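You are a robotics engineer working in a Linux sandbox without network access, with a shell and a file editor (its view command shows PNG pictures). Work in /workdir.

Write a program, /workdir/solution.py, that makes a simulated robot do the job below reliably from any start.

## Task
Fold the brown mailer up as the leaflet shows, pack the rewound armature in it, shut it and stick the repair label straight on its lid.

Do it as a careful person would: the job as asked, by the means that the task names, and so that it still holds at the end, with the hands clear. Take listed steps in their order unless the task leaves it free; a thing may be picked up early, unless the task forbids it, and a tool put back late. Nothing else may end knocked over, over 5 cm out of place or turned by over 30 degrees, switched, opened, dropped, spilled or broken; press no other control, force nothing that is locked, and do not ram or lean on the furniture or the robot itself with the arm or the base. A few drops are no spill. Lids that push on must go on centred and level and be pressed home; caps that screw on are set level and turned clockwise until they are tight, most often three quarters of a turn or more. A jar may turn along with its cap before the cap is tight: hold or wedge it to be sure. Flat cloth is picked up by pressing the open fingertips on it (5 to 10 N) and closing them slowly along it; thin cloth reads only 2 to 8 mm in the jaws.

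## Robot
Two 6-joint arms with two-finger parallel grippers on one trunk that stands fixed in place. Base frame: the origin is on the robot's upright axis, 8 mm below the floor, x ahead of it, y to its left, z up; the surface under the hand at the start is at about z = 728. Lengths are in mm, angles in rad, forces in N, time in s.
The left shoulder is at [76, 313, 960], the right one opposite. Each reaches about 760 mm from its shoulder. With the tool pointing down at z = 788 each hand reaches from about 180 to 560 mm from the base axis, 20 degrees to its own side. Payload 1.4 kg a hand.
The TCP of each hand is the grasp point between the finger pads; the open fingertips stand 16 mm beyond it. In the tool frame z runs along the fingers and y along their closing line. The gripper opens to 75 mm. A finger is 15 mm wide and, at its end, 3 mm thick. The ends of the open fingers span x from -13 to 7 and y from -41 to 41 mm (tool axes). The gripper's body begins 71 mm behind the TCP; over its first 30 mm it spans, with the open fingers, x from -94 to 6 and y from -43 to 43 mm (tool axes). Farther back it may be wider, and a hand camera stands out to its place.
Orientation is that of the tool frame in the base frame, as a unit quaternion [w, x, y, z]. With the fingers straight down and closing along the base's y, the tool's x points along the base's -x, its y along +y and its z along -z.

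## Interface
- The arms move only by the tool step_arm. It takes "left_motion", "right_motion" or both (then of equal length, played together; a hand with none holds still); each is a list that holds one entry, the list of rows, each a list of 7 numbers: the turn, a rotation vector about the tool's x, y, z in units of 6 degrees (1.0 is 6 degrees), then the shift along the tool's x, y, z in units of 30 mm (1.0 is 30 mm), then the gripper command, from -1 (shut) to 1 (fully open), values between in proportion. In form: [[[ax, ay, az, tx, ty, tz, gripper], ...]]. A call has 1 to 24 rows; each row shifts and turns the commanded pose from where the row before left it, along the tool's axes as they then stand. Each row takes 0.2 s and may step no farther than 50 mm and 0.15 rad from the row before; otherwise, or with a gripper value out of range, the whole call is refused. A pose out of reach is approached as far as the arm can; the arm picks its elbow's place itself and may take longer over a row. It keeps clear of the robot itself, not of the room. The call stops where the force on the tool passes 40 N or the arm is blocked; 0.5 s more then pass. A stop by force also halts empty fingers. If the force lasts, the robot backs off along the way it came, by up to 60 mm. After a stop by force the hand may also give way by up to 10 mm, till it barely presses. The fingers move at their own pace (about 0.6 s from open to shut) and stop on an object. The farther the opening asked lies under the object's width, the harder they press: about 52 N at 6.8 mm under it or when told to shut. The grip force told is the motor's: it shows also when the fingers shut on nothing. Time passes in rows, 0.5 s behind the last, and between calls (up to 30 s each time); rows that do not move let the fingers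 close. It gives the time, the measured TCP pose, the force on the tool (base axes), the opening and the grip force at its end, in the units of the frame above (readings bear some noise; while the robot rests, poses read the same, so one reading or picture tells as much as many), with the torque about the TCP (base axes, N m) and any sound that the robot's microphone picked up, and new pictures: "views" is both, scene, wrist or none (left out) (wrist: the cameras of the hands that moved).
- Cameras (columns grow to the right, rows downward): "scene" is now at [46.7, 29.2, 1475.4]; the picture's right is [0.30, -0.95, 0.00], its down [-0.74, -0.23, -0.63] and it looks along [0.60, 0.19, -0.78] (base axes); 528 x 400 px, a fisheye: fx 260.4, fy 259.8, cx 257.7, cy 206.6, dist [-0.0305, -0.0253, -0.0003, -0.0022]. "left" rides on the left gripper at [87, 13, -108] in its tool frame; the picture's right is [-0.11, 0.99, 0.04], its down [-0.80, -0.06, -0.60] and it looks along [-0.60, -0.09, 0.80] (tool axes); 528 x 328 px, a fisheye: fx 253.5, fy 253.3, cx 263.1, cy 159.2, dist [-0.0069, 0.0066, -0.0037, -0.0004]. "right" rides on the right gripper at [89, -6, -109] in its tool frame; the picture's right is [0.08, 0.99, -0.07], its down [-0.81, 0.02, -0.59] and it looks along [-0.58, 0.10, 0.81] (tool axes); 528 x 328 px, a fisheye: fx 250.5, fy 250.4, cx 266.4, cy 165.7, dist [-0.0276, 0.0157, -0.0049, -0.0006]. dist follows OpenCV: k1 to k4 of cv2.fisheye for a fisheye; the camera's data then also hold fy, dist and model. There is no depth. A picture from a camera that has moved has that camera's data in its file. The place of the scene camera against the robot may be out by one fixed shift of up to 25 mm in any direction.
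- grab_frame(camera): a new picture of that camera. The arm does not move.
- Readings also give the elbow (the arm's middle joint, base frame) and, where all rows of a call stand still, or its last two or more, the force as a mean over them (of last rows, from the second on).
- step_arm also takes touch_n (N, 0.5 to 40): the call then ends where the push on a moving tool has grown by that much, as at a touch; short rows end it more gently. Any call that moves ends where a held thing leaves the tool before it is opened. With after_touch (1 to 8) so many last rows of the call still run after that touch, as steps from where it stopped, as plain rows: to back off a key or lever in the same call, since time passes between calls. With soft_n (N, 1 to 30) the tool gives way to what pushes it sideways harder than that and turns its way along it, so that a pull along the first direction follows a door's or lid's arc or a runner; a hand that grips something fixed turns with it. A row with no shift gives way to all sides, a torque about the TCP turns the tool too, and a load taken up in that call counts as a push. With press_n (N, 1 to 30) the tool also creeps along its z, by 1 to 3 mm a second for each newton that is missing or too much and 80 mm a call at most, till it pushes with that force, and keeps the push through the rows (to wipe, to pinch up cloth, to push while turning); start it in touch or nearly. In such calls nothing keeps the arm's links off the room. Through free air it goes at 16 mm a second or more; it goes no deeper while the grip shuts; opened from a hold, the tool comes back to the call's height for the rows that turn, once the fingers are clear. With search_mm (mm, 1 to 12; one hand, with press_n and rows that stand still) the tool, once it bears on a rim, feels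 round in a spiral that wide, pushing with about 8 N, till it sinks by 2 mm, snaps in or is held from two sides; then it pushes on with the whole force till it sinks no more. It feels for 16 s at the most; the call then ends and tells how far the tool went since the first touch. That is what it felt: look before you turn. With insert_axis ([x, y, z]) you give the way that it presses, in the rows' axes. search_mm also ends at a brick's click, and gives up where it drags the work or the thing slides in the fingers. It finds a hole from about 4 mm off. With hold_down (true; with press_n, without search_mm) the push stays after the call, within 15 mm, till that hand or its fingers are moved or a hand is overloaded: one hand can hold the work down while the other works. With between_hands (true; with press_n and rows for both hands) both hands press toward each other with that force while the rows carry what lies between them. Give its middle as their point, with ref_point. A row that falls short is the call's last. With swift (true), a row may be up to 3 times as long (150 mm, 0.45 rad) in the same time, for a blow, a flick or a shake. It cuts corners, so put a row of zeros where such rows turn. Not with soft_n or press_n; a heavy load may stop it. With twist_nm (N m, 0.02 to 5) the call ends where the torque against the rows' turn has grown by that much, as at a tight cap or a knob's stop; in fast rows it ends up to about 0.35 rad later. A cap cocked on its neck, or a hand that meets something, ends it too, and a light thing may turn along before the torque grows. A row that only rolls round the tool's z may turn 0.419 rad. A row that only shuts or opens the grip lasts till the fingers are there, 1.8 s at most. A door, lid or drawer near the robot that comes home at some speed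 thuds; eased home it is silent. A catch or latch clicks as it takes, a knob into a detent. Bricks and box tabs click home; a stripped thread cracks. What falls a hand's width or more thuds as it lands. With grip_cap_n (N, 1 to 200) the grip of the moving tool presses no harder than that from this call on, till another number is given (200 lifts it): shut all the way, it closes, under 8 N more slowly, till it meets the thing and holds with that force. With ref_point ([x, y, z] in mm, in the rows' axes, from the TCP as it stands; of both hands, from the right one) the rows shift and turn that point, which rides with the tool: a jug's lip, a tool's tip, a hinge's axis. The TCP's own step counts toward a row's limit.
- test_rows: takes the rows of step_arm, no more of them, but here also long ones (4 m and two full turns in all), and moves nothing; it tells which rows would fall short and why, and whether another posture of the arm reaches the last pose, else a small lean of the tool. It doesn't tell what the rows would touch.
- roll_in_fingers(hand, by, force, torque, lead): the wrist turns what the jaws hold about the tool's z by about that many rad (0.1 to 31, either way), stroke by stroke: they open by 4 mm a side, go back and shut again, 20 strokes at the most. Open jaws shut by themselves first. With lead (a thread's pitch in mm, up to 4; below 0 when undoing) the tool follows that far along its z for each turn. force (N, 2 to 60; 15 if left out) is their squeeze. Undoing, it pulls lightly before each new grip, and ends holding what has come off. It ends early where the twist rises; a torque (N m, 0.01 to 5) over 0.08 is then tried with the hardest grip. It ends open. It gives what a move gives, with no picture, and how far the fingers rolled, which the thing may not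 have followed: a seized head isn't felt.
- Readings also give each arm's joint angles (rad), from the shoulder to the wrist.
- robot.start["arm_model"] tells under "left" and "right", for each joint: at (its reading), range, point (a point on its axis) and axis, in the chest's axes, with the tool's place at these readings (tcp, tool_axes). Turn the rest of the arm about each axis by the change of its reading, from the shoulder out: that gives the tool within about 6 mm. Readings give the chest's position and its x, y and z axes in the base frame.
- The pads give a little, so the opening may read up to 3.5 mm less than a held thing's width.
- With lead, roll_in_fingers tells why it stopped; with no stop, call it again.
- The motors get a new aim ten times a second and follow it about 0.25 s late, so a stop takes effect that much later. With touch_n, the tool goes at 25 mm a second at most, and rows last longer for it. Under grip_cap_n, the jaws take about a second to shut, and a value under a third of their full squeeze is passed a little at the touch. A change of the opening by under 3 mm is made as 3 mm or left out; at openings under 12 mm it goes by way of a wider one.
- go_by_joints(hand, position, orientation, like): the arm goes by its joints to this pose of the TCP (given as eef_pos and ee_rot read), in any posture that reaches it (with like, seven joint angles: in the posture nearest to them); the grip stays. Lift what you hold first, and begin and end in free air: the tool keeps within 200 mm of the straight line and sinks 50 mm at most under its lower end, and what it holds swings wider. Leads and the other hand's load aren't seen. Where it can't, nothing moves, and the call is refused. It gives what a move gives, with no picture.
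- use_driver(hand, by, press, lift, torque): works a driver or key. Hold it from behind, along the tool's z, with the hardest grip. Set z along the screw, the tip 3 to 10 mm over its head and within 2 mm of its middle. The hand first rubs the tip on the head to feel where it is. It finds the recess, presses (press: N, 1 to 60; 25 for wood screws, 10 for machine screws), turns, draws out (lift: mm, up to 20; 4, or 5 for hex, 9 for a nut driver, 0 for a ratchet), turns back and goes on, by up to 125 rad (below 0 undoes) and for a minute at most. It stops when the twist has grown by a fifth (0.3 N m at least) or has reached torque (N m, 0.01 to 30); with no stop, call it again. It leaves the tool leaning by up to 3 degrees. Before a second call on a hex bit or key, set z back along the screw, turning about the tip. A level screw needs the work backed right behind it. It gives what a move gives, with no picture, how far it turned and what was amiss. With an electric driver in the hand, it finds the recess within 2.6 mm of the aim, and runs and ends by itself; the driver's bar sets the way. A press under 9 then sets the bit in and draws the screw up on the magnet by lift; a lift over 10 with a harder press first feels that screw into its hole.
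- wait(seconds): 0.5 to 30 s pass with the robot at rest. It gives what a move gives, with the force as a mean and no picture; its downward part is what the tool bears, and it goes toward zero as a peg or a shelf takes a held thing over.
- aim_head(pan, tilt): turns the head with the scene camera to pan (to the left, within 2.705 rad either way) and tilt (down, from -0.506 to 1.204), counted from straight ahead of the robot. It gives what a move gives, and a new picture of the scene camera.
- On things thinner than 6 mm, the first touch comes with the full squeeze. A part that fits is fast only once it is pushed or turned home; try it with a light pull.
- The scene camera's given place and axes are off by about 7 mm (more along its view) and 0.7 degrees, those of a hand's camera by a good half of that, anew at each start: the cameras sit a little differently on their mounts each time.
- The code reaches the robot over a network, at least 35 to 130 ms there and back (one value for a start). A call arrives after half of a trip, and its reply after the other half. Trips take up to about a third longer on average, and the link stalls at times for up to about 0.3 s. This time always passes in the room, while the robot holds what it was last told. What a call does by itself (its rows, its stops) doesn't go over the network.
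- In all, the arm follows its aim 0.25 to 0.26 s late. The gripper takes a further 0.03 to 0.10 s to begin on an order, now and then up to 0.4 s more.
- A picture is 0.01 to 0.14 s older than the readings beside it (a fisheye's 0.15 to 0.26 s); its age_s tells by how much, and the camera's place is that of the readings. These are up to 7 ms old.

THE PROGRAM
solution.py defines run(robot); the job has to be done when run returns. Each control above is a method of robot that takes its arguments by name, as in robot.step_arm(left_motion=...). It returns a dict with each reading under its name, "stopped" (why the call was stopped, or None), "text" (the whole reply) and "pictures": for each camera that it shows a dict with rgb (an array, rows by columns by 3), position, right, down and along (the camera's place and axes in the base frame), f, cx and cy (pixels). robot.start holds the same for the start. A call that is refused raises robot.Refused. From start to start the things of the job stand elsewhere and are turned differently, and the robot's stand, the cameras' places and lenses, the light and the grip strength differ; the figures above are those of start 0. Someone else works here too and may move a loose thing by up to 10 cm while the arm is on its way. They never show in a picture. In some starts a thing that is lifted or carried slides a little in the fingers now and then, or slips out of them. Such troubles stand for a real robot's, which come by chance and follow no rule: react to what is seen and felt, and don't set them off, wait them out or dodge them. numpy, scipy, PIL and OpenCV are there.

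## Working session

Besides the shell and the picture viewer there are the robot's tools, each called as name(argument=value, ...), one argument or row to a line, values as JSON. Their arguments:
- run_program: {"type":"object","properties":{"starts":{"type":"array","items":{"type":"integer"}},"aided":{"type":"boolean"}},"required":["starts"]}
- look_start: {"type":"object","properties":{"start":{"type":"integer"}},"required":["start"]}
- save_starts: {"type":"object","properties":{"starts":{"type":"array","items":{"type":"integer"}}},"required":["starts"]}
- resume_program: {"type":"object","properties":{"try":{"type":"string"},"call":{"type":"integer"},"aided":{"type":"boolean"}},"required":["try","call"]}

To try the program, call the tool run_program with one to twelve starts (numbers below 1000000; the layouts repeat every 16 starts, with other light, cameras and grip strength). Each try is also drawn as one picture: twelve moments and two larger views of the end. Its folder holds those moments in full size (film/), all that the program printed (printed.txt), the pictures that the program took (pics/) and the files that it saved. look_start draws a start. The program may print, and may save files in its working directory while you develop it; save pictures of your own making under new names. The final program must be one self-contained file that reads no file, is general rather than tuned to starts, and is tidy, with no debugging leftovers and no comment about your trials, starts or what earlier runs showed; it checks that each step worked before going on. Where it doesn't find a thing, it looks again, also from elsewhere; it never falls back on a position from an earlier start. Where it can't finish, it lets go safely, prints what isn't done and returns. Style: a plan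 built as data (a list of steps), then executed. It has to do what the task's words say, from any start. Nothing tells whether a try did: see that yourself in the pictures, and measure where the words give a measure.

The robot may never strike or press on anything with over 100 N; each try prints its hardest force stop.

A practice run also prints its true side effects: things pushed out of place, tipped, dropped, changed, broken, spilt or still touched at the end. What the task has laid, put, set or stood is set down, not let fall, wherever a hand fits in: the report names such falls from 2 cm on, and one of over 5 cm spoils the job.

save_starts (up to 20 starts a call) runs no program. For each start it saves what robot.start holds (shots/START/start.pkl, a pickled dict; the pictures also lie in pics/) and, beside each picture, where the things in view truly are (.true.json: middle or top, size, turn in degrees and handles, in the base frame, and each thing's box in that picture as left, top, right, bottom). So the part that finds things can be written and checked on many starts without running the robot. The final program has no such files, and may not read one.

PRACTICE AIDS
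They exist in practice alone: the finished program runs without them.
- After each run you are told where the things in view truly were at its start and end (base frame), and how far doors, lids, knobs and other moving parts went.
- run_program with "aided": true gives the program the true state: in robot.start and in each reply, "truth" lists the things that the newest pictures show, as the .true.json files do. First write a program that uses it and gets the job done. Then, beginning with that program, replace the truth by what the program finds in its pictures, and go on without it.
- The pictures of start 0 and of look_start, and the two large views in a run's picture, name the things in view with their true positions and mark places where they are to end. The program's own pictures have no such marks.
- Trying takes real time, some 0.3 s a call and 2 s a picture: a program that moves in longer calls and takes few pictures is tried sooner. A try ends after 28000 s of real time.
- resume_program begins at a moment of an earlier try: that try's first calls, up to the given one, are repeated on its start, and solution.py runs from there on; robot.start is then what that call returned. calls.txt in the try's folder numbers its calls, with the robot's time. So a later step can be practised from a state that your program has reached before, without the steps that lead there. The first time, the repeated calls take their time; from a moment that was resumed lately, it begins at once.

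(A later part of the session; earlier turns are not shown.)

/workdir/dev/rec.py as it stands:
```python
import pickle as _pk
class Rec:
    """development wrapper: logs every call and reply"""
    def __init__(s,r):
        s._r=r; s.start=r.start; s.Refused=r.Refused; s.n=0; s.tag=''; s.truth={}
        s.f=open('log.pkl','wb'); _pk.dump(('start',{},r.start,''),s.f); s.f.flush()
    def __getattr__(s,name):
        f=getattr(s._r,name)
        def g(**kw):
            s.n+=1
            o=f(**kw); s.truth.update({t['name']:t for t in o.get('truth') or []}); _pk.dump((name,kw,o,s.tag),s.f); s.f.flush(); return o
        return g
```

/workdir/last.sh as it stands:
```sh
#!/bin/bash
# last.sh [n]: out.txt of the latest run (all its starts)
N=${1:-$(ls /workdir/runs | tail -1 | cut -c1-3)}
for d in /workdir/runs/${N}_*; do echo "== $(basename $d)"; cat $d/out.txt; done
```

resume_program(
  try="078_start16",
  call=41,
  aided=true,
)

```text
start 16: the program ran to its end; ended at 474 s after 146 calls; force stops 0; side effects: none; picture: runs/081_start16/film.png
truly, at the start (base frame, mm): brown mailer middle [391.0, 82.0, 729.0], turned 83.0 degrees; rewound armature middle [510.0, 301.0, 746.0], turned -170.0 degrees; brown mailer inside top [387.0, 83.0, 731.0], turned 83.0 degrees; repair label middle [393.0, -305.0, 803.0], turned -73.0 degrees; brown mailer left back ear middle [302.0, -22.0, 729.0], turned to 0.0 degrees (shut 90.0, open 0.0); brown mailer left lid wing middle [228.0, -6.0, 729.0], turned to 0.0 degrees (shut 90.0, open 0.0); brown mailer left wall top middle [370.0, -77.0, 729.0], turned to -0.0 degrees (shut 90.0, open 0.0); brown mailer left inner wall middle [366.0, -109.0, 729.0], turned to -0.0 degrees (shut 90.0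, open 0.0); brown mailer left outer wall middle [374.0, -44.0, 729.0], turned to -0.0 degrees (shut 90.0, open 0.0); brown mailer back wall middle [315.0, 92.0, 729.0], turned to -0.0 degrees (shut 90.0, open 0.0); brown mailer lid middle [241.0, 102.0, 729.0], turned to -0.0 degrees (shut 90.0, open 0.0); brown mailer left front ear middle [450.0, -41.0, 729.0], turned to -0.0 degrees (shut 90.0, open 0.0); brown mailer tuck flap middle [171.0, 111.0, 729.0], turned to -0.0 degrees (shut 90.0, open 0.0); label feeder middle [441.0, -290.0, 765.0], turned -73.0 degrees; brown mailer front wall middle [466.0, 73.0, 729.0], turned to -0.0 degrees (shut 90.0, open 0.0); brown mailer right lid wing middle [256.0, 209.0, 729.0], turned to 0.0 degrees (shut 90.0, open 0.0)
truly, at the end (base frame, mm): brown mailer middle [326.0, 76.0, 729.0], turned -15.0 degrees; rewound armature middle [376.0, 522.0, 746.0], turned -135.0 degrees; brown mailer inside top [327.0, 79.0, 731.0], turned -15.0 degrees; repair label middle [393.0, -305.0, 803.0], turned -73.0 degrees; label feeder middle [441.0, -290.0, 765.0], turned -73.0 degrees; brown mailer tuck flap middle [384.0, 289.0, 729.0], turned to 0.1 degrees (shut 90.0, open 0.0); brown mailer left lid wing middle [261.0, 249.0, 729.0], turned to 0.0 degrees (shut 90.0, open 0.0); brown mailer lid middle [365.0, 221.0, 729.0], turned to -0.0 degrees (shut 90.0, open 0.0); brown mailer left back ear middle [235.0, 177.0, 729.0], turned to 0.0 degrees (shut 90.0, open 0.0); brown mailer back wall middle [346.0, 149.0, 729.0], turned to 0.0 degrees (shut 90.0, open 0.0); brown mailer right lid wing middle [470.0, 192.0, 729.0], turned to 0.0 degrees (shut 90.0, open 0.0); brown mailer right back ear middle [457.0, 117.0, 730.0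], turned to 0.6 degrees (shut 90.0, open 0.0); brown mailer left outer wall middle [203.0, 109.0, 729.0], turned to -0.0 degrees (shut 90.0, open 0.0); brown mailer left wall top middle [171.0, 118.0, 729.0], turned to -0.0 degrees (shut 90.0, open 0.0); brown mailer left inner wall middle [140.0, 126.0, 729.0], turned to -0.0 degrees (shut 90.0, open 0.0); brown mailer right front ear middle [418.0, -26.0, 729.0], turned to 0.3 degrees (shut 90.0, open 0.0)
truly, parts that move: brown mailer left back ear turns from 90 (shut) to 0 (open) degrees: 0 at the start, 0 to 0 on the way, 0 at the end; brown mailer left lid wing turns from 90 (shut) to 0 (open) degrees: 0 at the start, 0 to 0 on the way, 0 at the end; brown mailer left wall top turns from 90 (shut) to 0 (open) degrees: -0 at the start, -0 to -0 on the way, -0 at the end; brown mailer left inner wall turns from 90 (shut) to 0 (open) degrees: -0 at the start, -0 to -0 on the way, -0 at the end; brown mailer left outer wall turns from 90 (shut) to 0 (open) degrees: -0 at the start, -0 to -0 on the way, -0 at the end; brown mailer back wall turns from 90 (shut) to 0 (open) degrees: -0 at the start, -0 to -0 on the way, 0 at the end; brown mailer lid turns from 90 (shut) to 0 (open) degrees: -0 at the start, -0 to -0 on the way, -0 at the end; brown mailer left front ear turns from 90 (shut) to 0 (open) degrees: -0 at the start, -0 to 0.1 on the way, 0.1 at the end
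```

```bash
cd /workdir && ./last.sh
```

```text
== 081_start16
389 81 82 | 366 88 33 | 336 96 -2 | 331 86 -4 | 329 84 -5 | 334 79 -9 | 334 79 -9 | 333 78 -8 | 331 76 -9 | 332 76 -9 | 331 75 -9 | 332 74 -9 | lay the blank sideways: the blank could not be slid into place
333 74 -9 | 333 74 -10 | 334 70 -11 | 334 73 -11 | 334 73 -11 | 334 74 -11 | 333 74 -11 | 332 74 -11 | 331 74 -10 | 332 73 -12 | 330 74 -12 | 329 73 -11 | lay the blank sideways: the blank could not be slid into place
329 71 -13 | 328 71 -12 | 328 72 -12 | 328 73 -11 | 326 71 -11 | 326 73 -12 | 326 72 -12 | 325 72 -12 | 325 72 -13 | 324 72 -13 | 327 74 -14 | 326 74 -14 | lay the blank sideways: the blank could not be slid into place

#187 3:turn_sideways (326, 76, -15) 
  | cpu 30.7 | 
```

```bash
cd /workdir && ls && wc -l src/*.py && cat mk.sh last.sh
```

```text
__pycache__
build.sh
cal
dev
exp
last.sh
mk.sh
pics
runs
shots
solution.py
src
start0
tmp
  111 src/a_base.py
  219 src/b_arm.py
   77 src/c_mailer.py
  162 src/d_vision.py
  103 src/e_track.py
   89 src/f_things.py
  131 src/g_job.py
  120 src/h_place.py
  193 src/i_walls.py
  156 src/j_sides.py
  107 src/k_pack.py
  115 src/l_lid.py
   44 src/z_plan.py
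 1627 total
#!/bin/bash
# mk.sh [LAST [RUN STEP [extra.py]]] : development build of the whole plan
cd /workdir; R=None; [ -n "$2" ] && R="('$2',$3)"
cat src/*.py dev/rec.py dev/devtools.py dev/harness.py > dev/core.py
(cat dev/core.py; echo "LAST=${1:-99}; RESUME=$R"; [ -n "$4" ] && cat $4) > solution.py; python3 -m py_compile solution.py
#!/bin/bash
# last.sh [n]: out.txt of the latest run (all its starts)
N=${1:-$(ls /workdir/runs | tail -1 | cut -c1-3)}
for d in /workdir/runs/${N}_*; do echo "== $(basename $d)"; cat $d/out.txt; done
```

```bash
cd /workdir && cat src/a_base.py src/b_arm.py
```

```text
"""Fold a roll-end mailer, pack an armature in it, shut it and label its lid.

Lengths are in mm, forces in N; angles are in degrees unless they are joint angles or rotation vectors.
The mailer's own frame has its origin on the bench under the middle of its floor, x along its length,
y toward the lid and z up.
"""
import math
import re
from collections import namedtuple
from functools import cached_property

import cv2
import numpy as np
from scipy import ndimage
from scipy.optimize import least_squares

X, Y, Z = np.eye(3)
ZERO = np.zeros(3)


class Trouble(Exception):
    """A step did not work."""


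# ---------------------------------------------------------------- geometry

def vec(*values):
    return np.array(values, float)


def norm(v):
    return float(np.linalg.norm(v))


def unit(v):
    return np.asarray(v, float) / norm(v)


def sin(degrees):
    return math.sin(math.radians(degrees))


def cos(degrees):
    return math.cos(math.radians(degrees))


def bearing(v):
    return math.degrees(math.atan2(v[1], v[0]))


def wrap(degrees, period=360.0):
    return (degrees + period / 2) % period - period / 2


def rotation(rotvec):
    return cv2.Rodrigues(np.asarray(rotvec, float))[0]


def rotvec(matrix):
    """Rotation vector of a matrix, exact also for very small turns."""
    half = vec(matrix[2, 1] - matrix[1, 2], matrix[0, 2] - matrix[2, 0], matrix[1, 0] - matrix[0, 1]) / 2
    sine, cosine = norm(half), (np.trace(matrix) - 1) / 2
    if cosine < -0.9:
        return cv2.Rodrigues(np.ascontiguousarray(matrix))[0].ravel()
    return half * math.atan2(sine, cosine) / sine if sine > 1e-12 else half


def turn(axis, degrees):
    return rotation(unit(axis) * math.radians(degrees))


class Pose:
    """A frame: its origin p and its axes, the columns of R."""

    def __init__(self, p=ZERO, R=np.eye(3)):
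        self.p, self.R = np.array(p, float), np.array(R, float)

    def __call__(self, points):
        return np.asarray(points, float) @ self.R.T + self.p

    def __mul__(self, other):
        return Pose(self(other.p), self.R @ other.R)

    def inverse(self):
        return Pose(-self.R.T @ self.p, self.R.T)

    def nudged(self, twist):
        """Turned about its origin by twist[:3] and shifted by twist[3:]."""
        return Pose(self.p + twist[3:], rotation(twist[:3]) @ self.R)

    def twist_to(self, other):
        return np.r_[rotvec(other.R @ self.R.T), other.p - self.p]

    def toward(self, other, share):
        return self.nudged(share * self.twist_to(other))

    @property
    def yaw(self):
        return bearing(self.R[:, 0])


def flat_pose(x, y, z, yaw):
    return Pose((x, y, z), turn(Z, yaw))


def hinge(point, axis, degrees):
    """The motion of turning about a line."""
    R = turn(axis, degrees)
    return Pose(np.asarray(point, float) - R @ point, R)


# ---------------------------------------------------------------- the arms

TIP = vec(0, 0, 16)                                  # the fingertips, from the TCP
SPRINGS = vec(80, 80, 80, 10, 10, 10) * 1000         # N mm per rad
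STICTION = np.radians([0.15, 0.33, 0.25, 0.23, 0.32, 0.2])
ELBOW_BENT = vec(-9, -9, 0.6, -9, -9, -9)            # a straighter arm is too inexact
LINK_MASSES = vec(1.47, 0.98, 0.47, 0.4, 0.6)
# How far each term of an arm's error is expected to be from nothing.
ERROR_TERMS = {
    "zero": vec(0.01, 0.015, 0.015, 0.06, 0.05, 0.05),
    "sag": vec(0.001, 0.002, 0.002, 0.006, 0.006, 0.006),
    "play": vec(0.001, 0.001, 0.001, 0.003, 0.003, 0.004),
    "shift": vec(15, 15, 15),
    "stand": vec(0.008, 0.008, 0.004, 3, 3, 3),
    "camera": vec(0.006, 0.006, 0.006, 3, 3, 3),
}

# Where the fingertips are to be, the force that they are to exert there, their opening, and a torque (N mm).
Aim = namedtuple("Aim", "pose force gap torque", defaults=(ZERO, None, ZERO))


def between(a, b, share):
    return Aim(a.pose.toward(b.pose, share), *(u + share * (v - u) for u, v in zip(a[1:], b[1:])))


class Arm:
    """Kinematics of one arm, with the errors between its readings and where it truly is."""

    def __init__(self, name, start):
        model = start["arm_model"][name]
        used = [i for i, (low, high) in enumerate(model["range"]) if high > low]
        chest = vec(*start["chest position"])
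        self.name, self.used = name, used
        self.side = 1 if name == "left" else -1
        self.rest = vec(*model["at"])[used]
        self.low, self.high = np.array(model["range"])[used].T
        self.points = np.array(model["point"])[used] + chest
        self.axes = np.array([unit(model["axis"][i]) for i in used])
        u, _, v = np.linalg.svd(np.array(model["tool_axes"]).T)
        self.tool = Pose(model["tcp"] + chest, u @ v) * Pose(TIP)
        self.errors = {key: 0 * spread for key, spread in ERROR_TERMS.items()}
        self.q = self.rest.copy()
        self.read(start)
        self.command = self.reading
        self.aim = Aim(self.pose, ZERO, 75.0)
        self.aim_q = self.q.copy()
        self.lead = np.zeros(6)
        self.trim = np.zeros(6)

    def chain(self, q):
        """Joint points, joint axes and the fingertips' pose by the maker's model."""
        R, t, points, axes = np.eye(3), ZERO, [], []
        for point, axis, angle in zip(self.points, self.axes, q - self.rest):
            points.append(R @ point + t)
            axes.append(R @ axis)
            R = R @ rotation(axis * angle)
            t = points[-1] - R @ point
        return np.array(points), np.array(axes), Pose(t, R) * self.tool

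    def jacobian(self, q):
        points, axes, tip = self.chain(q)
        return np.c_[axes, np.cross(axes, tip.p - points)].T

    def posture(self, q):
        """What the errors depend on: gravity's torque on each joint and the joints' rates per shift of the tool."""
        points, axes, tip = self.chain(q)
        middles = np.vstack([(points[1:4] + points[2:5]) / 2, points[5], tip((-40, 0, -96))])
        moments = np.array([LINK_MASSES[max(j - 1, 0):] @ (middles[max(j - 1, 0):] - points[j]) for j in range(6)])
        torque = 0.00981 * (axes[:, 1] * moments[:, 0] - axes[:, 0] * moments[:, 1])
        return torque, np.linalg.pinv(np.c_[axes, np.cross(axes, tip.p - points)].T)[:, 3:]

    def true_pose(self, q, errors=None, posture=None):
        """Where the fingertips truly are at the joint readings q."""
        e = errors or self.errors
        torque, rates = posture or self.posture(q)
        tip = self.chain(q + e["zero"] + e["sag"] * torque + e["play"] * np.tanh(torque / 0.05))[2]
        # The shift fades where the arm is nearly stretched.
        shift = e["shift"] * min(1.0, 0.1 / (np.abs(rates @ e["shift"]).max() + 1e-9))
        lean = rotation(e["stand"][:3])
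        return Pose(self.points[0] + lean @ (tip.p - self.points[0]) + e["stand"][3:] + shift, lean @ tip.R)

    def solve(self, pose, q, true=True):
        """Joint readings near q that give the pose, and whether they do. Out of reach, the tool leans."""
        weights = vec(40, 40, 40, 1, 1, 1)
        low, high = (np.maximum(self.low + 0.04, ELBOW_BENT), self.high - 0.04) if true else (-9.0, 9.0)
        for _ in range(40):
            twist = (self.true_pose(q) if true else self.chain(q)[2]).twist_to(pose)
            if norm(twist * weights) < 0.005:
                break
            J = self.jacobian(q) * weights[:, None]
            for _ in range(3):
                step = np.linalg.solve(J.T @ J + 4 * np.eye(6), J.T @ (twist * weights))
                J[:, ((q <= low) & (step < 0)) | ((q >= high) & (step > 0))] = 0
            last, q = q, np.clip(q + step * min(1.0, 0.3 / np.abs(step).max()), low, high)
            if np.abs(q - last).max() < 1e-5:
                break
        return q, norm(twist[:3]) < 0.01 and norm(twist[3:]) < 1.0

    def read(self, reply):
        w, *xyz = reply[self.name + "_ee_rot"]
        R = rotation(unit(xyz) * 2 * math.atan2(norm(xyz), w))
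        self.reading = Pose(reply[self.name + "_eef_pos"], R) * Pose(TIP)
        self.q = self.solve(self.reading, vec(*reply[self.name + "_joint angles"])[self.used], true=False)[0]
        self.gap = reply[self.name + "_grip_width"]
        self.pose = self.true_pose(self.q)

    def set_errors(self, errors):
        self.errors = errors
        self.pose = self.true_pose(self.q)
        self.aim = self.aim._replace(pose=self.true_pose(self.aim_q))

    def push(self):
        """The force that the joints' springs put on the fingertips."""
        strain = self.solve(self.command, self.q, true=False)[0] - self.q
        levers = self.jacobian(self.q)[3:].T / SPRINGS[:, None]
        return np.linalg.lstsq(levers, strain, rcond=None)[0]

    def row_to(self, aim):
        """Make aim the arm's aim; gives the row that commands it."""
        q, reached = self.solve(aim.pose, self.aim_q)
        if not reached: unreached(self, aim, q)  # DEV
        self.lead = np.clip(self.lead + 2 * (q - self.aim_q), -STICTION, STICTION)
        self.trim = self.trim * math.exp(-norm(q - self.aim_q) / 0.15)
        self.aim, self.aim_q = aim, q
        strained = q + self.lead + self.trim + self.jacobian(q).T @ np.r_[aim.torque, aim.force] / SPRINGS
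        step = self.command.inverse() * self.chain(np.clip(strained, self.low + 0.01, self.high - 0.01))[2]
        step = Pose(TIP) * step * Pose(-TIP)
        spin = rotvec(step.R)
        share = min(1.0, 0.149 / (norm(spin) + 1e-9), 49.5 / (norm(step.p) + 1e-9))
        self.command = self.command * Pose(-TIP) * Pose(share * step.p, rotation(share * spin)) * Pose(TIP)
        return [float(v) for v in (*(share * spin / math.radians(6)), *(share * step.p / 30), aim.gap / 37.5 - 1)]


class Rig:
    """Both arms, moved by aims."""

    def __init__(self, robot):
        self.robot = robot
        self.left, self.right = self.arms = [Arm(name, robot.start) for name in ("left", "right")]
        self.heard = ""

    def take(self, reply):
        for arm in self.arms:
            arm.read(reply)
        self.heard += reply["text"]
        return reply

    def move(self, aims, speed=150.0, pause=0, **options):
        """Take each arm through its list of aims; the lists are played together."""
        aims = {arm: [path] if isinstance(path, Aim) else list(path) for arm, path in aims.items()}
        last = {arm: arm.aim for arm in aims}
        steps = []
        for k in range(max(map(len, aims.values()))):
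            goal = {arm: path[min(k, len(path) - 1)] for arm, path in aims.items()}
            goal = {arm: aim._replace(gap=last[arm].gap) if aim.gap is None else aim for arm, aim in goal.items()}
            count = max(self.rows_between(last[arm], goal[arm], speed) for arm in aims)
            for share in np.arange(1, count + 1) / count:
                steps.append({arm: between(last[arm], aim, share) for arm, aim in goal.items()})
            last = goal
        steps += [last] * pause
        while steps:
            rows = {arm.name + "_motion": [[arm.row_to(step[arm]) for step in steps[:24]]] for arm in steps[0]}
            reply = self.take(self.robot.step_arm(**rows, **options))
            if not reply["stopped"] and "short by" not in reply["text"]:
                steps = steps[24:]
                continue
            note("STOPPED", reply["stopped"], [l for l in reply["text"].split("\n") if "short by" in l])  # DEV
            kept = {arm: arm.aim for arm in self.arms}
            for arm in self.arms:
                self.rebase(arm)
            # A flap that springs away from the closing jaws is reported like a lost load.
            sprung = re.search(r"row (\d+).*left the tool", reply["stopped"] or "")
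            if not sprung:
                raise Trouble("an arm was stopped on its way")
            steps = [{**kept, **step} for step in steps[int(sprung.group(1)):] or [last]]

    @staticmethod
    def rows_between(a, b, speed):
        twist = a.pose.twist_to(b.pose)
        way = max(norm(twist[3:]), 240 * norm(twist[:3]), abs(b.gap - a.gap))
        return max(1, math.ceil(way / (0.2 * speed)), math.ceil(norm(b.force - a.force) / 3))

    @staticmethod
    def rebase(arm):
        """After a stop the command lies where the tool got to."""
        arm.command, arm.aim_q = arm.reading, arm.q.copy()
        arm.aim = Aim(arm.pose, ZERO, arm.aim.gap)
        arm.lead, arm.trim = np.zeros(6), np.zeros(6)

    def jump(self, arm, pose):
        """Go by the joints through free air; the command is then known exactly."""
        q, _ = arm.solve(pose, vec(0, 0.5, 1.5, 1.0, 1.57, 0))
        command = arm.chain(q)[2]
        spin = rotvec(command.R)
        quaternion = [math.cos(norm(spin) / 2), *(unit(spin) * math.sin(norm(spin) / 2))]
        like = np.zeros(7)
        like[arm.used] = q
        self.take(self.robot.go_by_joints(hand=arm.name, position=command(-TIP).tolist(),
                                          orientation=[float(v) for v in quaternion], like=like.tolist()))
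        self.rebase(arm)
        arm.command, arm.aim_q, arm.aim = command, q, arm.aim._replace(pose=pose)

    def settle(self, *arms, within=0.8, tries=4):
        """In free air, trim the commands until the fingertips are at their aims."""
        for _ in range(tries):
            off = [arm for arm in arms if norm(arm.pose.p - arm.aim.pose.p) > within]
            if not off:
                return
            for arm in off:
                arm.trim = np.clip(arm.trim + 0.7 * (arm.aim_q - arm.q), -0.03, 0.03)
            self.move({arm: arm.aim for arm in off})


def hand(heading, pitch=0.0, roll=0.0):
    """Axes of a hand that points down. Its camera looks toward heading; pitch swings the fingertips
    forward, roll swings them to the left."""
    return turn(Z, heading) @ turn(X, roll) @ turn(Y, -pitch) @ np.diag([-1.0, 1.0, -1.0])
```

```bash
cd /workdir && cat src/c_mailer.py src/d_vision.py
```

```text
# ---------------------------------------------------------------- the mailer

CARD = 3.0                                           # thickness
FRONT_Y, BACK_Y, LID_Y, TUCK_Y, END_Y = -46.4, 46.4, 105.4, 195.2, 247.4
WING_X, EAR_X, OUTER_X, TOP_X, INNER_X, END_X = 87.0, 95.0, 98.2, 157.3, 164.0, 221.5
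WALL = 58.5                                          # from a wall's crease to its upper edge

# A panel hangs on its parent by a crease through point along axis. Its outline runs clockwise in the flat blank.
Panel = namedtuple("Panel", "parent point axis outline")


def mirrored(outline):
    return [(-x, y) for x, y in reversed(outline)]


def make_panels():
    def whole(half):
        return half + mirrored(half)

    panels = {
        "floor": Panel(None, (0, 0), X, whole([(OUTER_X, BACK_Y), (OUTER_X, FRONT_Y)])),
        "front": Panel("floor", (0, FRONT_Y), -X,
                       whole([(EAR_X, FRONT_Y), (EAR_X, -104.8), (11, -104.8), (8, -97.5), (2, -94.3)])),
        "back": Panel("floor", (0, BACK_Y), X, whole([(EAR_X, LID_Y), (EAR_X, BACK_Y)])),
        "lid": Panel("back", (0, LID_Y), X, whole([(WING_X, TUCK_Y), (WING_X, LID_Y)])),
        "tuck": Panel("lid", (0, TUCK_Y), X,
                      whole([(60, END_Y), (69, 245.5), (76, 241), (81, 234), (83, 226), (83, TUCK_Y)])),
    }
    right = {
        "outer": ("floor", OUTER_X, [(OUTER_X, 48), (TOP_X, 48), (TOP_X, -48), (OUTER_X, -48)]),
        "top": ("outer", TOP_X, [(TOP_X, 44), (INNER_X, 44), (INNER_X, -44), (TOP_X, -44)]),
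        "inner": ("top", INNER_X, [(INNER_X, 43.8), (END_X, 41.5), (END_X, -41.5), (INNER_X, -43.8)]),
        "front ear": ("front", EAR_X, [(EAR_X, -49.5), (133, -49.5), (136.5, -53), (136.5, -87.5), (111, -102.3),
                                       (EAR_X, -103)]),
        "back ear": ("back", EAR_X, [(EAR_X, 103), (111, 102.3), (136.5, 87.5), (136.5, 53), (133, 49.5),
                                     (EAR_X, 49.5)]),
        "wing": ("lid", WING_X, [(WING_X, 187.5), (137, 171), (137, 146), (129, 134.5), (119, 123.5), (108, 115),
                                 (97, 110), (WING_X, 108)]),
    }
    for side in (1, -1):
        for name, (parent, x, outline) in right.items():
            panels[name, side] = Panel((parent, side) if parent in right else parent, (side * x, 0), -side * Y,
                                       outline if side > 0 else mirrored(outline))
    return panels


PANELS = make_panels()


def panel_poses(folds):
    """For each panel the motion that takes it from the flat blank to its place; folds holds the creases' angles."""
    poses = {None: Pose()}
    for name, panel in PANELS.items():
        poses[name] = poses[panel.parent] * hinge((*panel.point, CARD / 2), panel.axis, folds.get(name, 0.0))
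    del poses[None]
    return poses


def edge_marks(name, step=4.0):
    """Points along a panel's outline in the flat blank, their outward normals, and which lie on a free edge."""
    outline = np.array(PANELS[name].outline, float)
    points, normals = [], []
    for a, b in zip(outline, np.roll(outline, -1, axis=0)):
        count = int(norm(b - a) // step)
        points += [a + (b - a) * (k + 0.5) / count for k in range(count)]
        normals += [unit((a[1] - b[1], b[0] - a[0]))] * count
    points, normals = np.array(points), np.array(normals)
    free = [all(cv2.pointPolygonTest(np.float32(panel.outline), tuple(map(float, beyond)), False) < 0
                for panel in PANELS.values()) for beyond in points + 4 * normals]
    return np.c_[points, np.full(len(points), CARD / 2)], np.c_[normals, np.zeros(len(points))], np.array(free)


MARKS = {name: edge_marks(name) for name in PANELS}
BLANK_POINTS = np.vstack([points[free] for points, _, free in MARKS.values()])
BLANK_NORMALS = np.vstack([normals[free] for _, normals, free in MARKS.values()])


# ---------------------------------------------------------------- pictures

class View:
    """A picture, and the pose (right, down, along) of the camera that took it."""

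    def __init__(self, picture):
        self.rgb = np.ascontiguousarray(picture["rgb"])
        self.smooth = cv2.GaussianBlur(self.rgb.astype(np.float32), (0, 0), 0.6)
        self.focus, self.middle = vec(picture["f"], picture["fy"]), vec(picture["cx"], picture["cy"])
        self.lens = np.r_[np.asarray(picture["dist"])[::-1], 1.0]
        u, _, v = np.linalg.svd(np.c_[picture["right"], picture["down"], picture["along"]])
        self.pose = self.told = Pose(picture["position"], u @ v)

    def project(self, points, pose=None):
        pose = pose or self.pose
        local = (np.asarray(points, float) - pose.p) @ pose.R
        across = np.hypot(local[..., 0], local[..., 1]) + 1e-9
        angle = np.arctan2(across, local[..., 2])
        radius = angle * np.polyval(self.lens, np.minimum(angle, 1.3) ** 2)
        return self.middle + self.focus * local[..., :2] * (radius / across)[..., None]

    def rays(self, pixels):
        flat = (np.asarray(pixels, float) - self.middle) / self.focus
        angle = radius = np.linalg.norm(flat, axis=-1, keepdims=True) + 1e-9
        for _ in range(12):
            angle = radius / np.polyval(self.lens, np.minimum(angle, 1.3) ** 2)
        return np.concatenate([flat * np.sin(angle) / radius, np.cos(angle)], axis=-1) @ self.pose.R.T

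    def on_level(self, pixels, z):
        rays = self.rays(pixels)
        return self.pose.p + rays * (z - self.pose.p[2]) / rays[..., 2:]

    def sample(self, pixels, image=None):
        pixels = np.asarray(pixels, np.float32)
        return cv2.remap(self.smooth if image is None else image, pixels[..., 0], pixels[..., 1], cv2.INTER_LINEAR)

    @cached_property
    def tints(self):
        """For each pixel how much warmer (red over blue) and redder (red over green) it is than the robot's grey,
        which shows at the foot of every picture, and how much lighter than the green bench."""
        red, green, blue = np.moveaxis(np.log(self.smooth + 4), 2, 0)
        grey = np.s_[-30:, red.shape[1] // 2 - 50:red.shape[1] // 2 + 50]
        warm, red = (tint - np.median(tint[grey]) for tint in (red - blue, red - green))
        return warm, red, green - np.median(green[red <= max(-0.15, np.percentile(red, 2))])


# Evidence of a stuff in a view: 1 where it shows, -1 where it does not.

def all_of(*tests):
    return np.float32(np.clip(np.minimum.reduce(tests), -1, 1))


def card(view):
    """About 0 on the dark hands, which may hide the card."""
    warm, red, light = view.tints
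    brown = all_of((warm - 0.22) / 0.08, (red + 0.06) / 0.08)
    return np.where((red > -0.13) & (light < -0.45) & (brown < 0), 0.1 * brown, brown)


def not_bench(view):
    return all_of((view.tints[1] + 0.12) / 0.08)


def copper(view):
    warm, red, _ = view.tints
    return all_of((warm - 0.35) / 0.25, (red - 0.1) / 0.2)


def paper(view):
    warm, red, light = view.tints
    return all_of((light + 0.05) / 0.2, (red + 0.12) / 0.06, (0.27 - warm) / 0.08)


def dark_grey(view):
    _, red, light = view.tints
    return all_of((-0.3 - light) / 0.15, (red + 0.2) / 0.08)


def peak_of(scores):
    """For each row the place of its highest score, between the columns, and whether that is a true peak."""
    best = scores.argmax(axis=1)
    rows, k = np.arange(len(best)), np.clip(best, 1, scores.shape[1] - 2)
    before, at, after = scores[rows, k - 1], scores[rows, k], scores[rows, k + 1]
    return k + np.clip((before - after) / (2 * (before - 2 * at + after) - 1e-9), -0.5, 0.5), k == best


def across_edges(view, pose, points, normals, along):
    """The pixels of edge points and the unit directions in the picture that lead outward across the edge."""
    pixels = view.project(points, pose)
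    tangents = view.project(points + along, pose) - pixels
    across = np.c_[-tangents[:, 1], tangents[:, 0]] / (np.linalg.norm(tangents, axis=1, keepdims=True) + 1e-9)
    outward = ((view.project(points + normals, pose) - pixels) * across).sum(axis=1)
    return pixels, across * np.sign(outward)[:, None]


# A camera's pose in the mailer's frame, the weights of a twist away from it, and the share of the outline found.
Sighting = namedtuple("Sighting", "pose weights found")


def sight_blank(view, box, doubt=(0.1, 0.1, 0.1, 30, 30, 30)):
    """Fit the camera's pose to the outline of the flat blank, which is expected at box."""
    pose = guess = box.inverse() * view.pose
    _, red, light = view.tints
    layers = np.dstack([card(view), not_bench(view), np.float32(np.expm1(red + 0.05) * np.exp(light))])
    for reach in (20, 12, 7, 4, 3):
        # An edge that faces the camera shows down to the bench; any other ends at the card's top.
        facing = ((pose.p - BLANK_POINTS) * BLANK_NORMALS).sum(axis=1) > 0
        points = BLANK_POINTS + np.where(facing, -CARD / 2, CARD / 2)[:, None] * Z
        pixels, across = across_edges(view, pose, points, BLANK_NORMALS, np.cross(BLANK_NORMALS, Z))
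        steps = np.arange(-reach - 3, reach + 3.01, 0.5)
        profiles = view.sample(pixels[:, None] + steps[None, :, None] * across[:, None], layers)
        brown, other, tint = np.moveaxis(profiles, 2, 0)
        card_to_bench = (brown[:, :-12] > 0.2) & (other[:, 12:] < -0.2)
        scores = np.where(card_to_bench, tint[:, 4:-8] - tint[:, 8:-4], 0)
        place, good = peak_of(scores)
        good &= scores.max(axis=1) > 0.06
        edges = (pixels + (steps[6] + 0.5 * place)[:, None] * across)[good]

        def misses(twist):
            moved = pose.nudged(twist)
            return np.r_[((view.project(points[good], moved) - edges) * across[good]).sum(axis=1),
                         guess.twist_to(moved) / doubt]

        fit = least_squares(misses, np.zeros(6), loss="cauchy", f_scale=max(0.5, reach / 5),
                            x_scale=(0.01, 0.01, 0.01, 2, 2, 2))
        pose = pose.nudged(fit.x)
    spread = 0.3 * np.linalg.pinv(fit.jac.T @ fit.jac) + np.diag(vec(0.0015, 0.0015, 0.0015, 0.4, 0.4, 0.4) ** 2)
    return Sighting(pose, np.linalg.cholesky(np.linalg.inv(spread)).T, np.sum(abs(fit.fun[:-6]) < 1) / len(points))


# One look at the blank by a hand's camera: the joint readings, the camera's told place on the hand, what it saw.
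Shot = namedtuple("Shot", "arm q mount sighting")


def mounted(tip, mount, error):
    return tip * mount.nudged(error)


def fit_errors(arms, shots, box):
    """The blank's pose and the arms' errors that explain the shots, and the misfit that is left."""
    spreads = np.concatenate(list(ERROR_TERMS.values()))
    cuts = np.cumsum([len(spread) for spread in ERROR_TERMS.values()])[:-1]
    postures = [shot.arm.posture(shot.q) for shot in shots]

    def unpack(x):
        errors = {arm: dict(zip(ERROR_TERMS, np.split(part * spreads, cuts)))
                  for arm, part in zip(arms, np.split(x[4:], len(arms)))}
        return flat_pose(*(np.r_[box.p, box.yaw] + x[:4] * (20, 20, 10, 3))), errors

    def misses(x):
        place, errors = unpack(x)
        out = [x]
        for (arm, q, mount, sighting), posture in zip(shots, postures):
            camera = mounted(arm.true_pose(q, errors[arm], posture), mount, errors[arm]["camera"])
            out.append(sighting.weights @ sighting.pose.twist_to(place.inverse() * camera))
        return np.concatenate(out)

    fit = least_squares(misses, np.zeros(4 + len(arms) * len(spreads)), loss="soft_l1", f_scale=2.0, max_nfev=12)
    fit_errors.last = fit, unpack  # DEV
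    return *unpack(fit.x), float(np.sqrt(np.mean(fit.fun[len(fit.x):] ** 2)))
```

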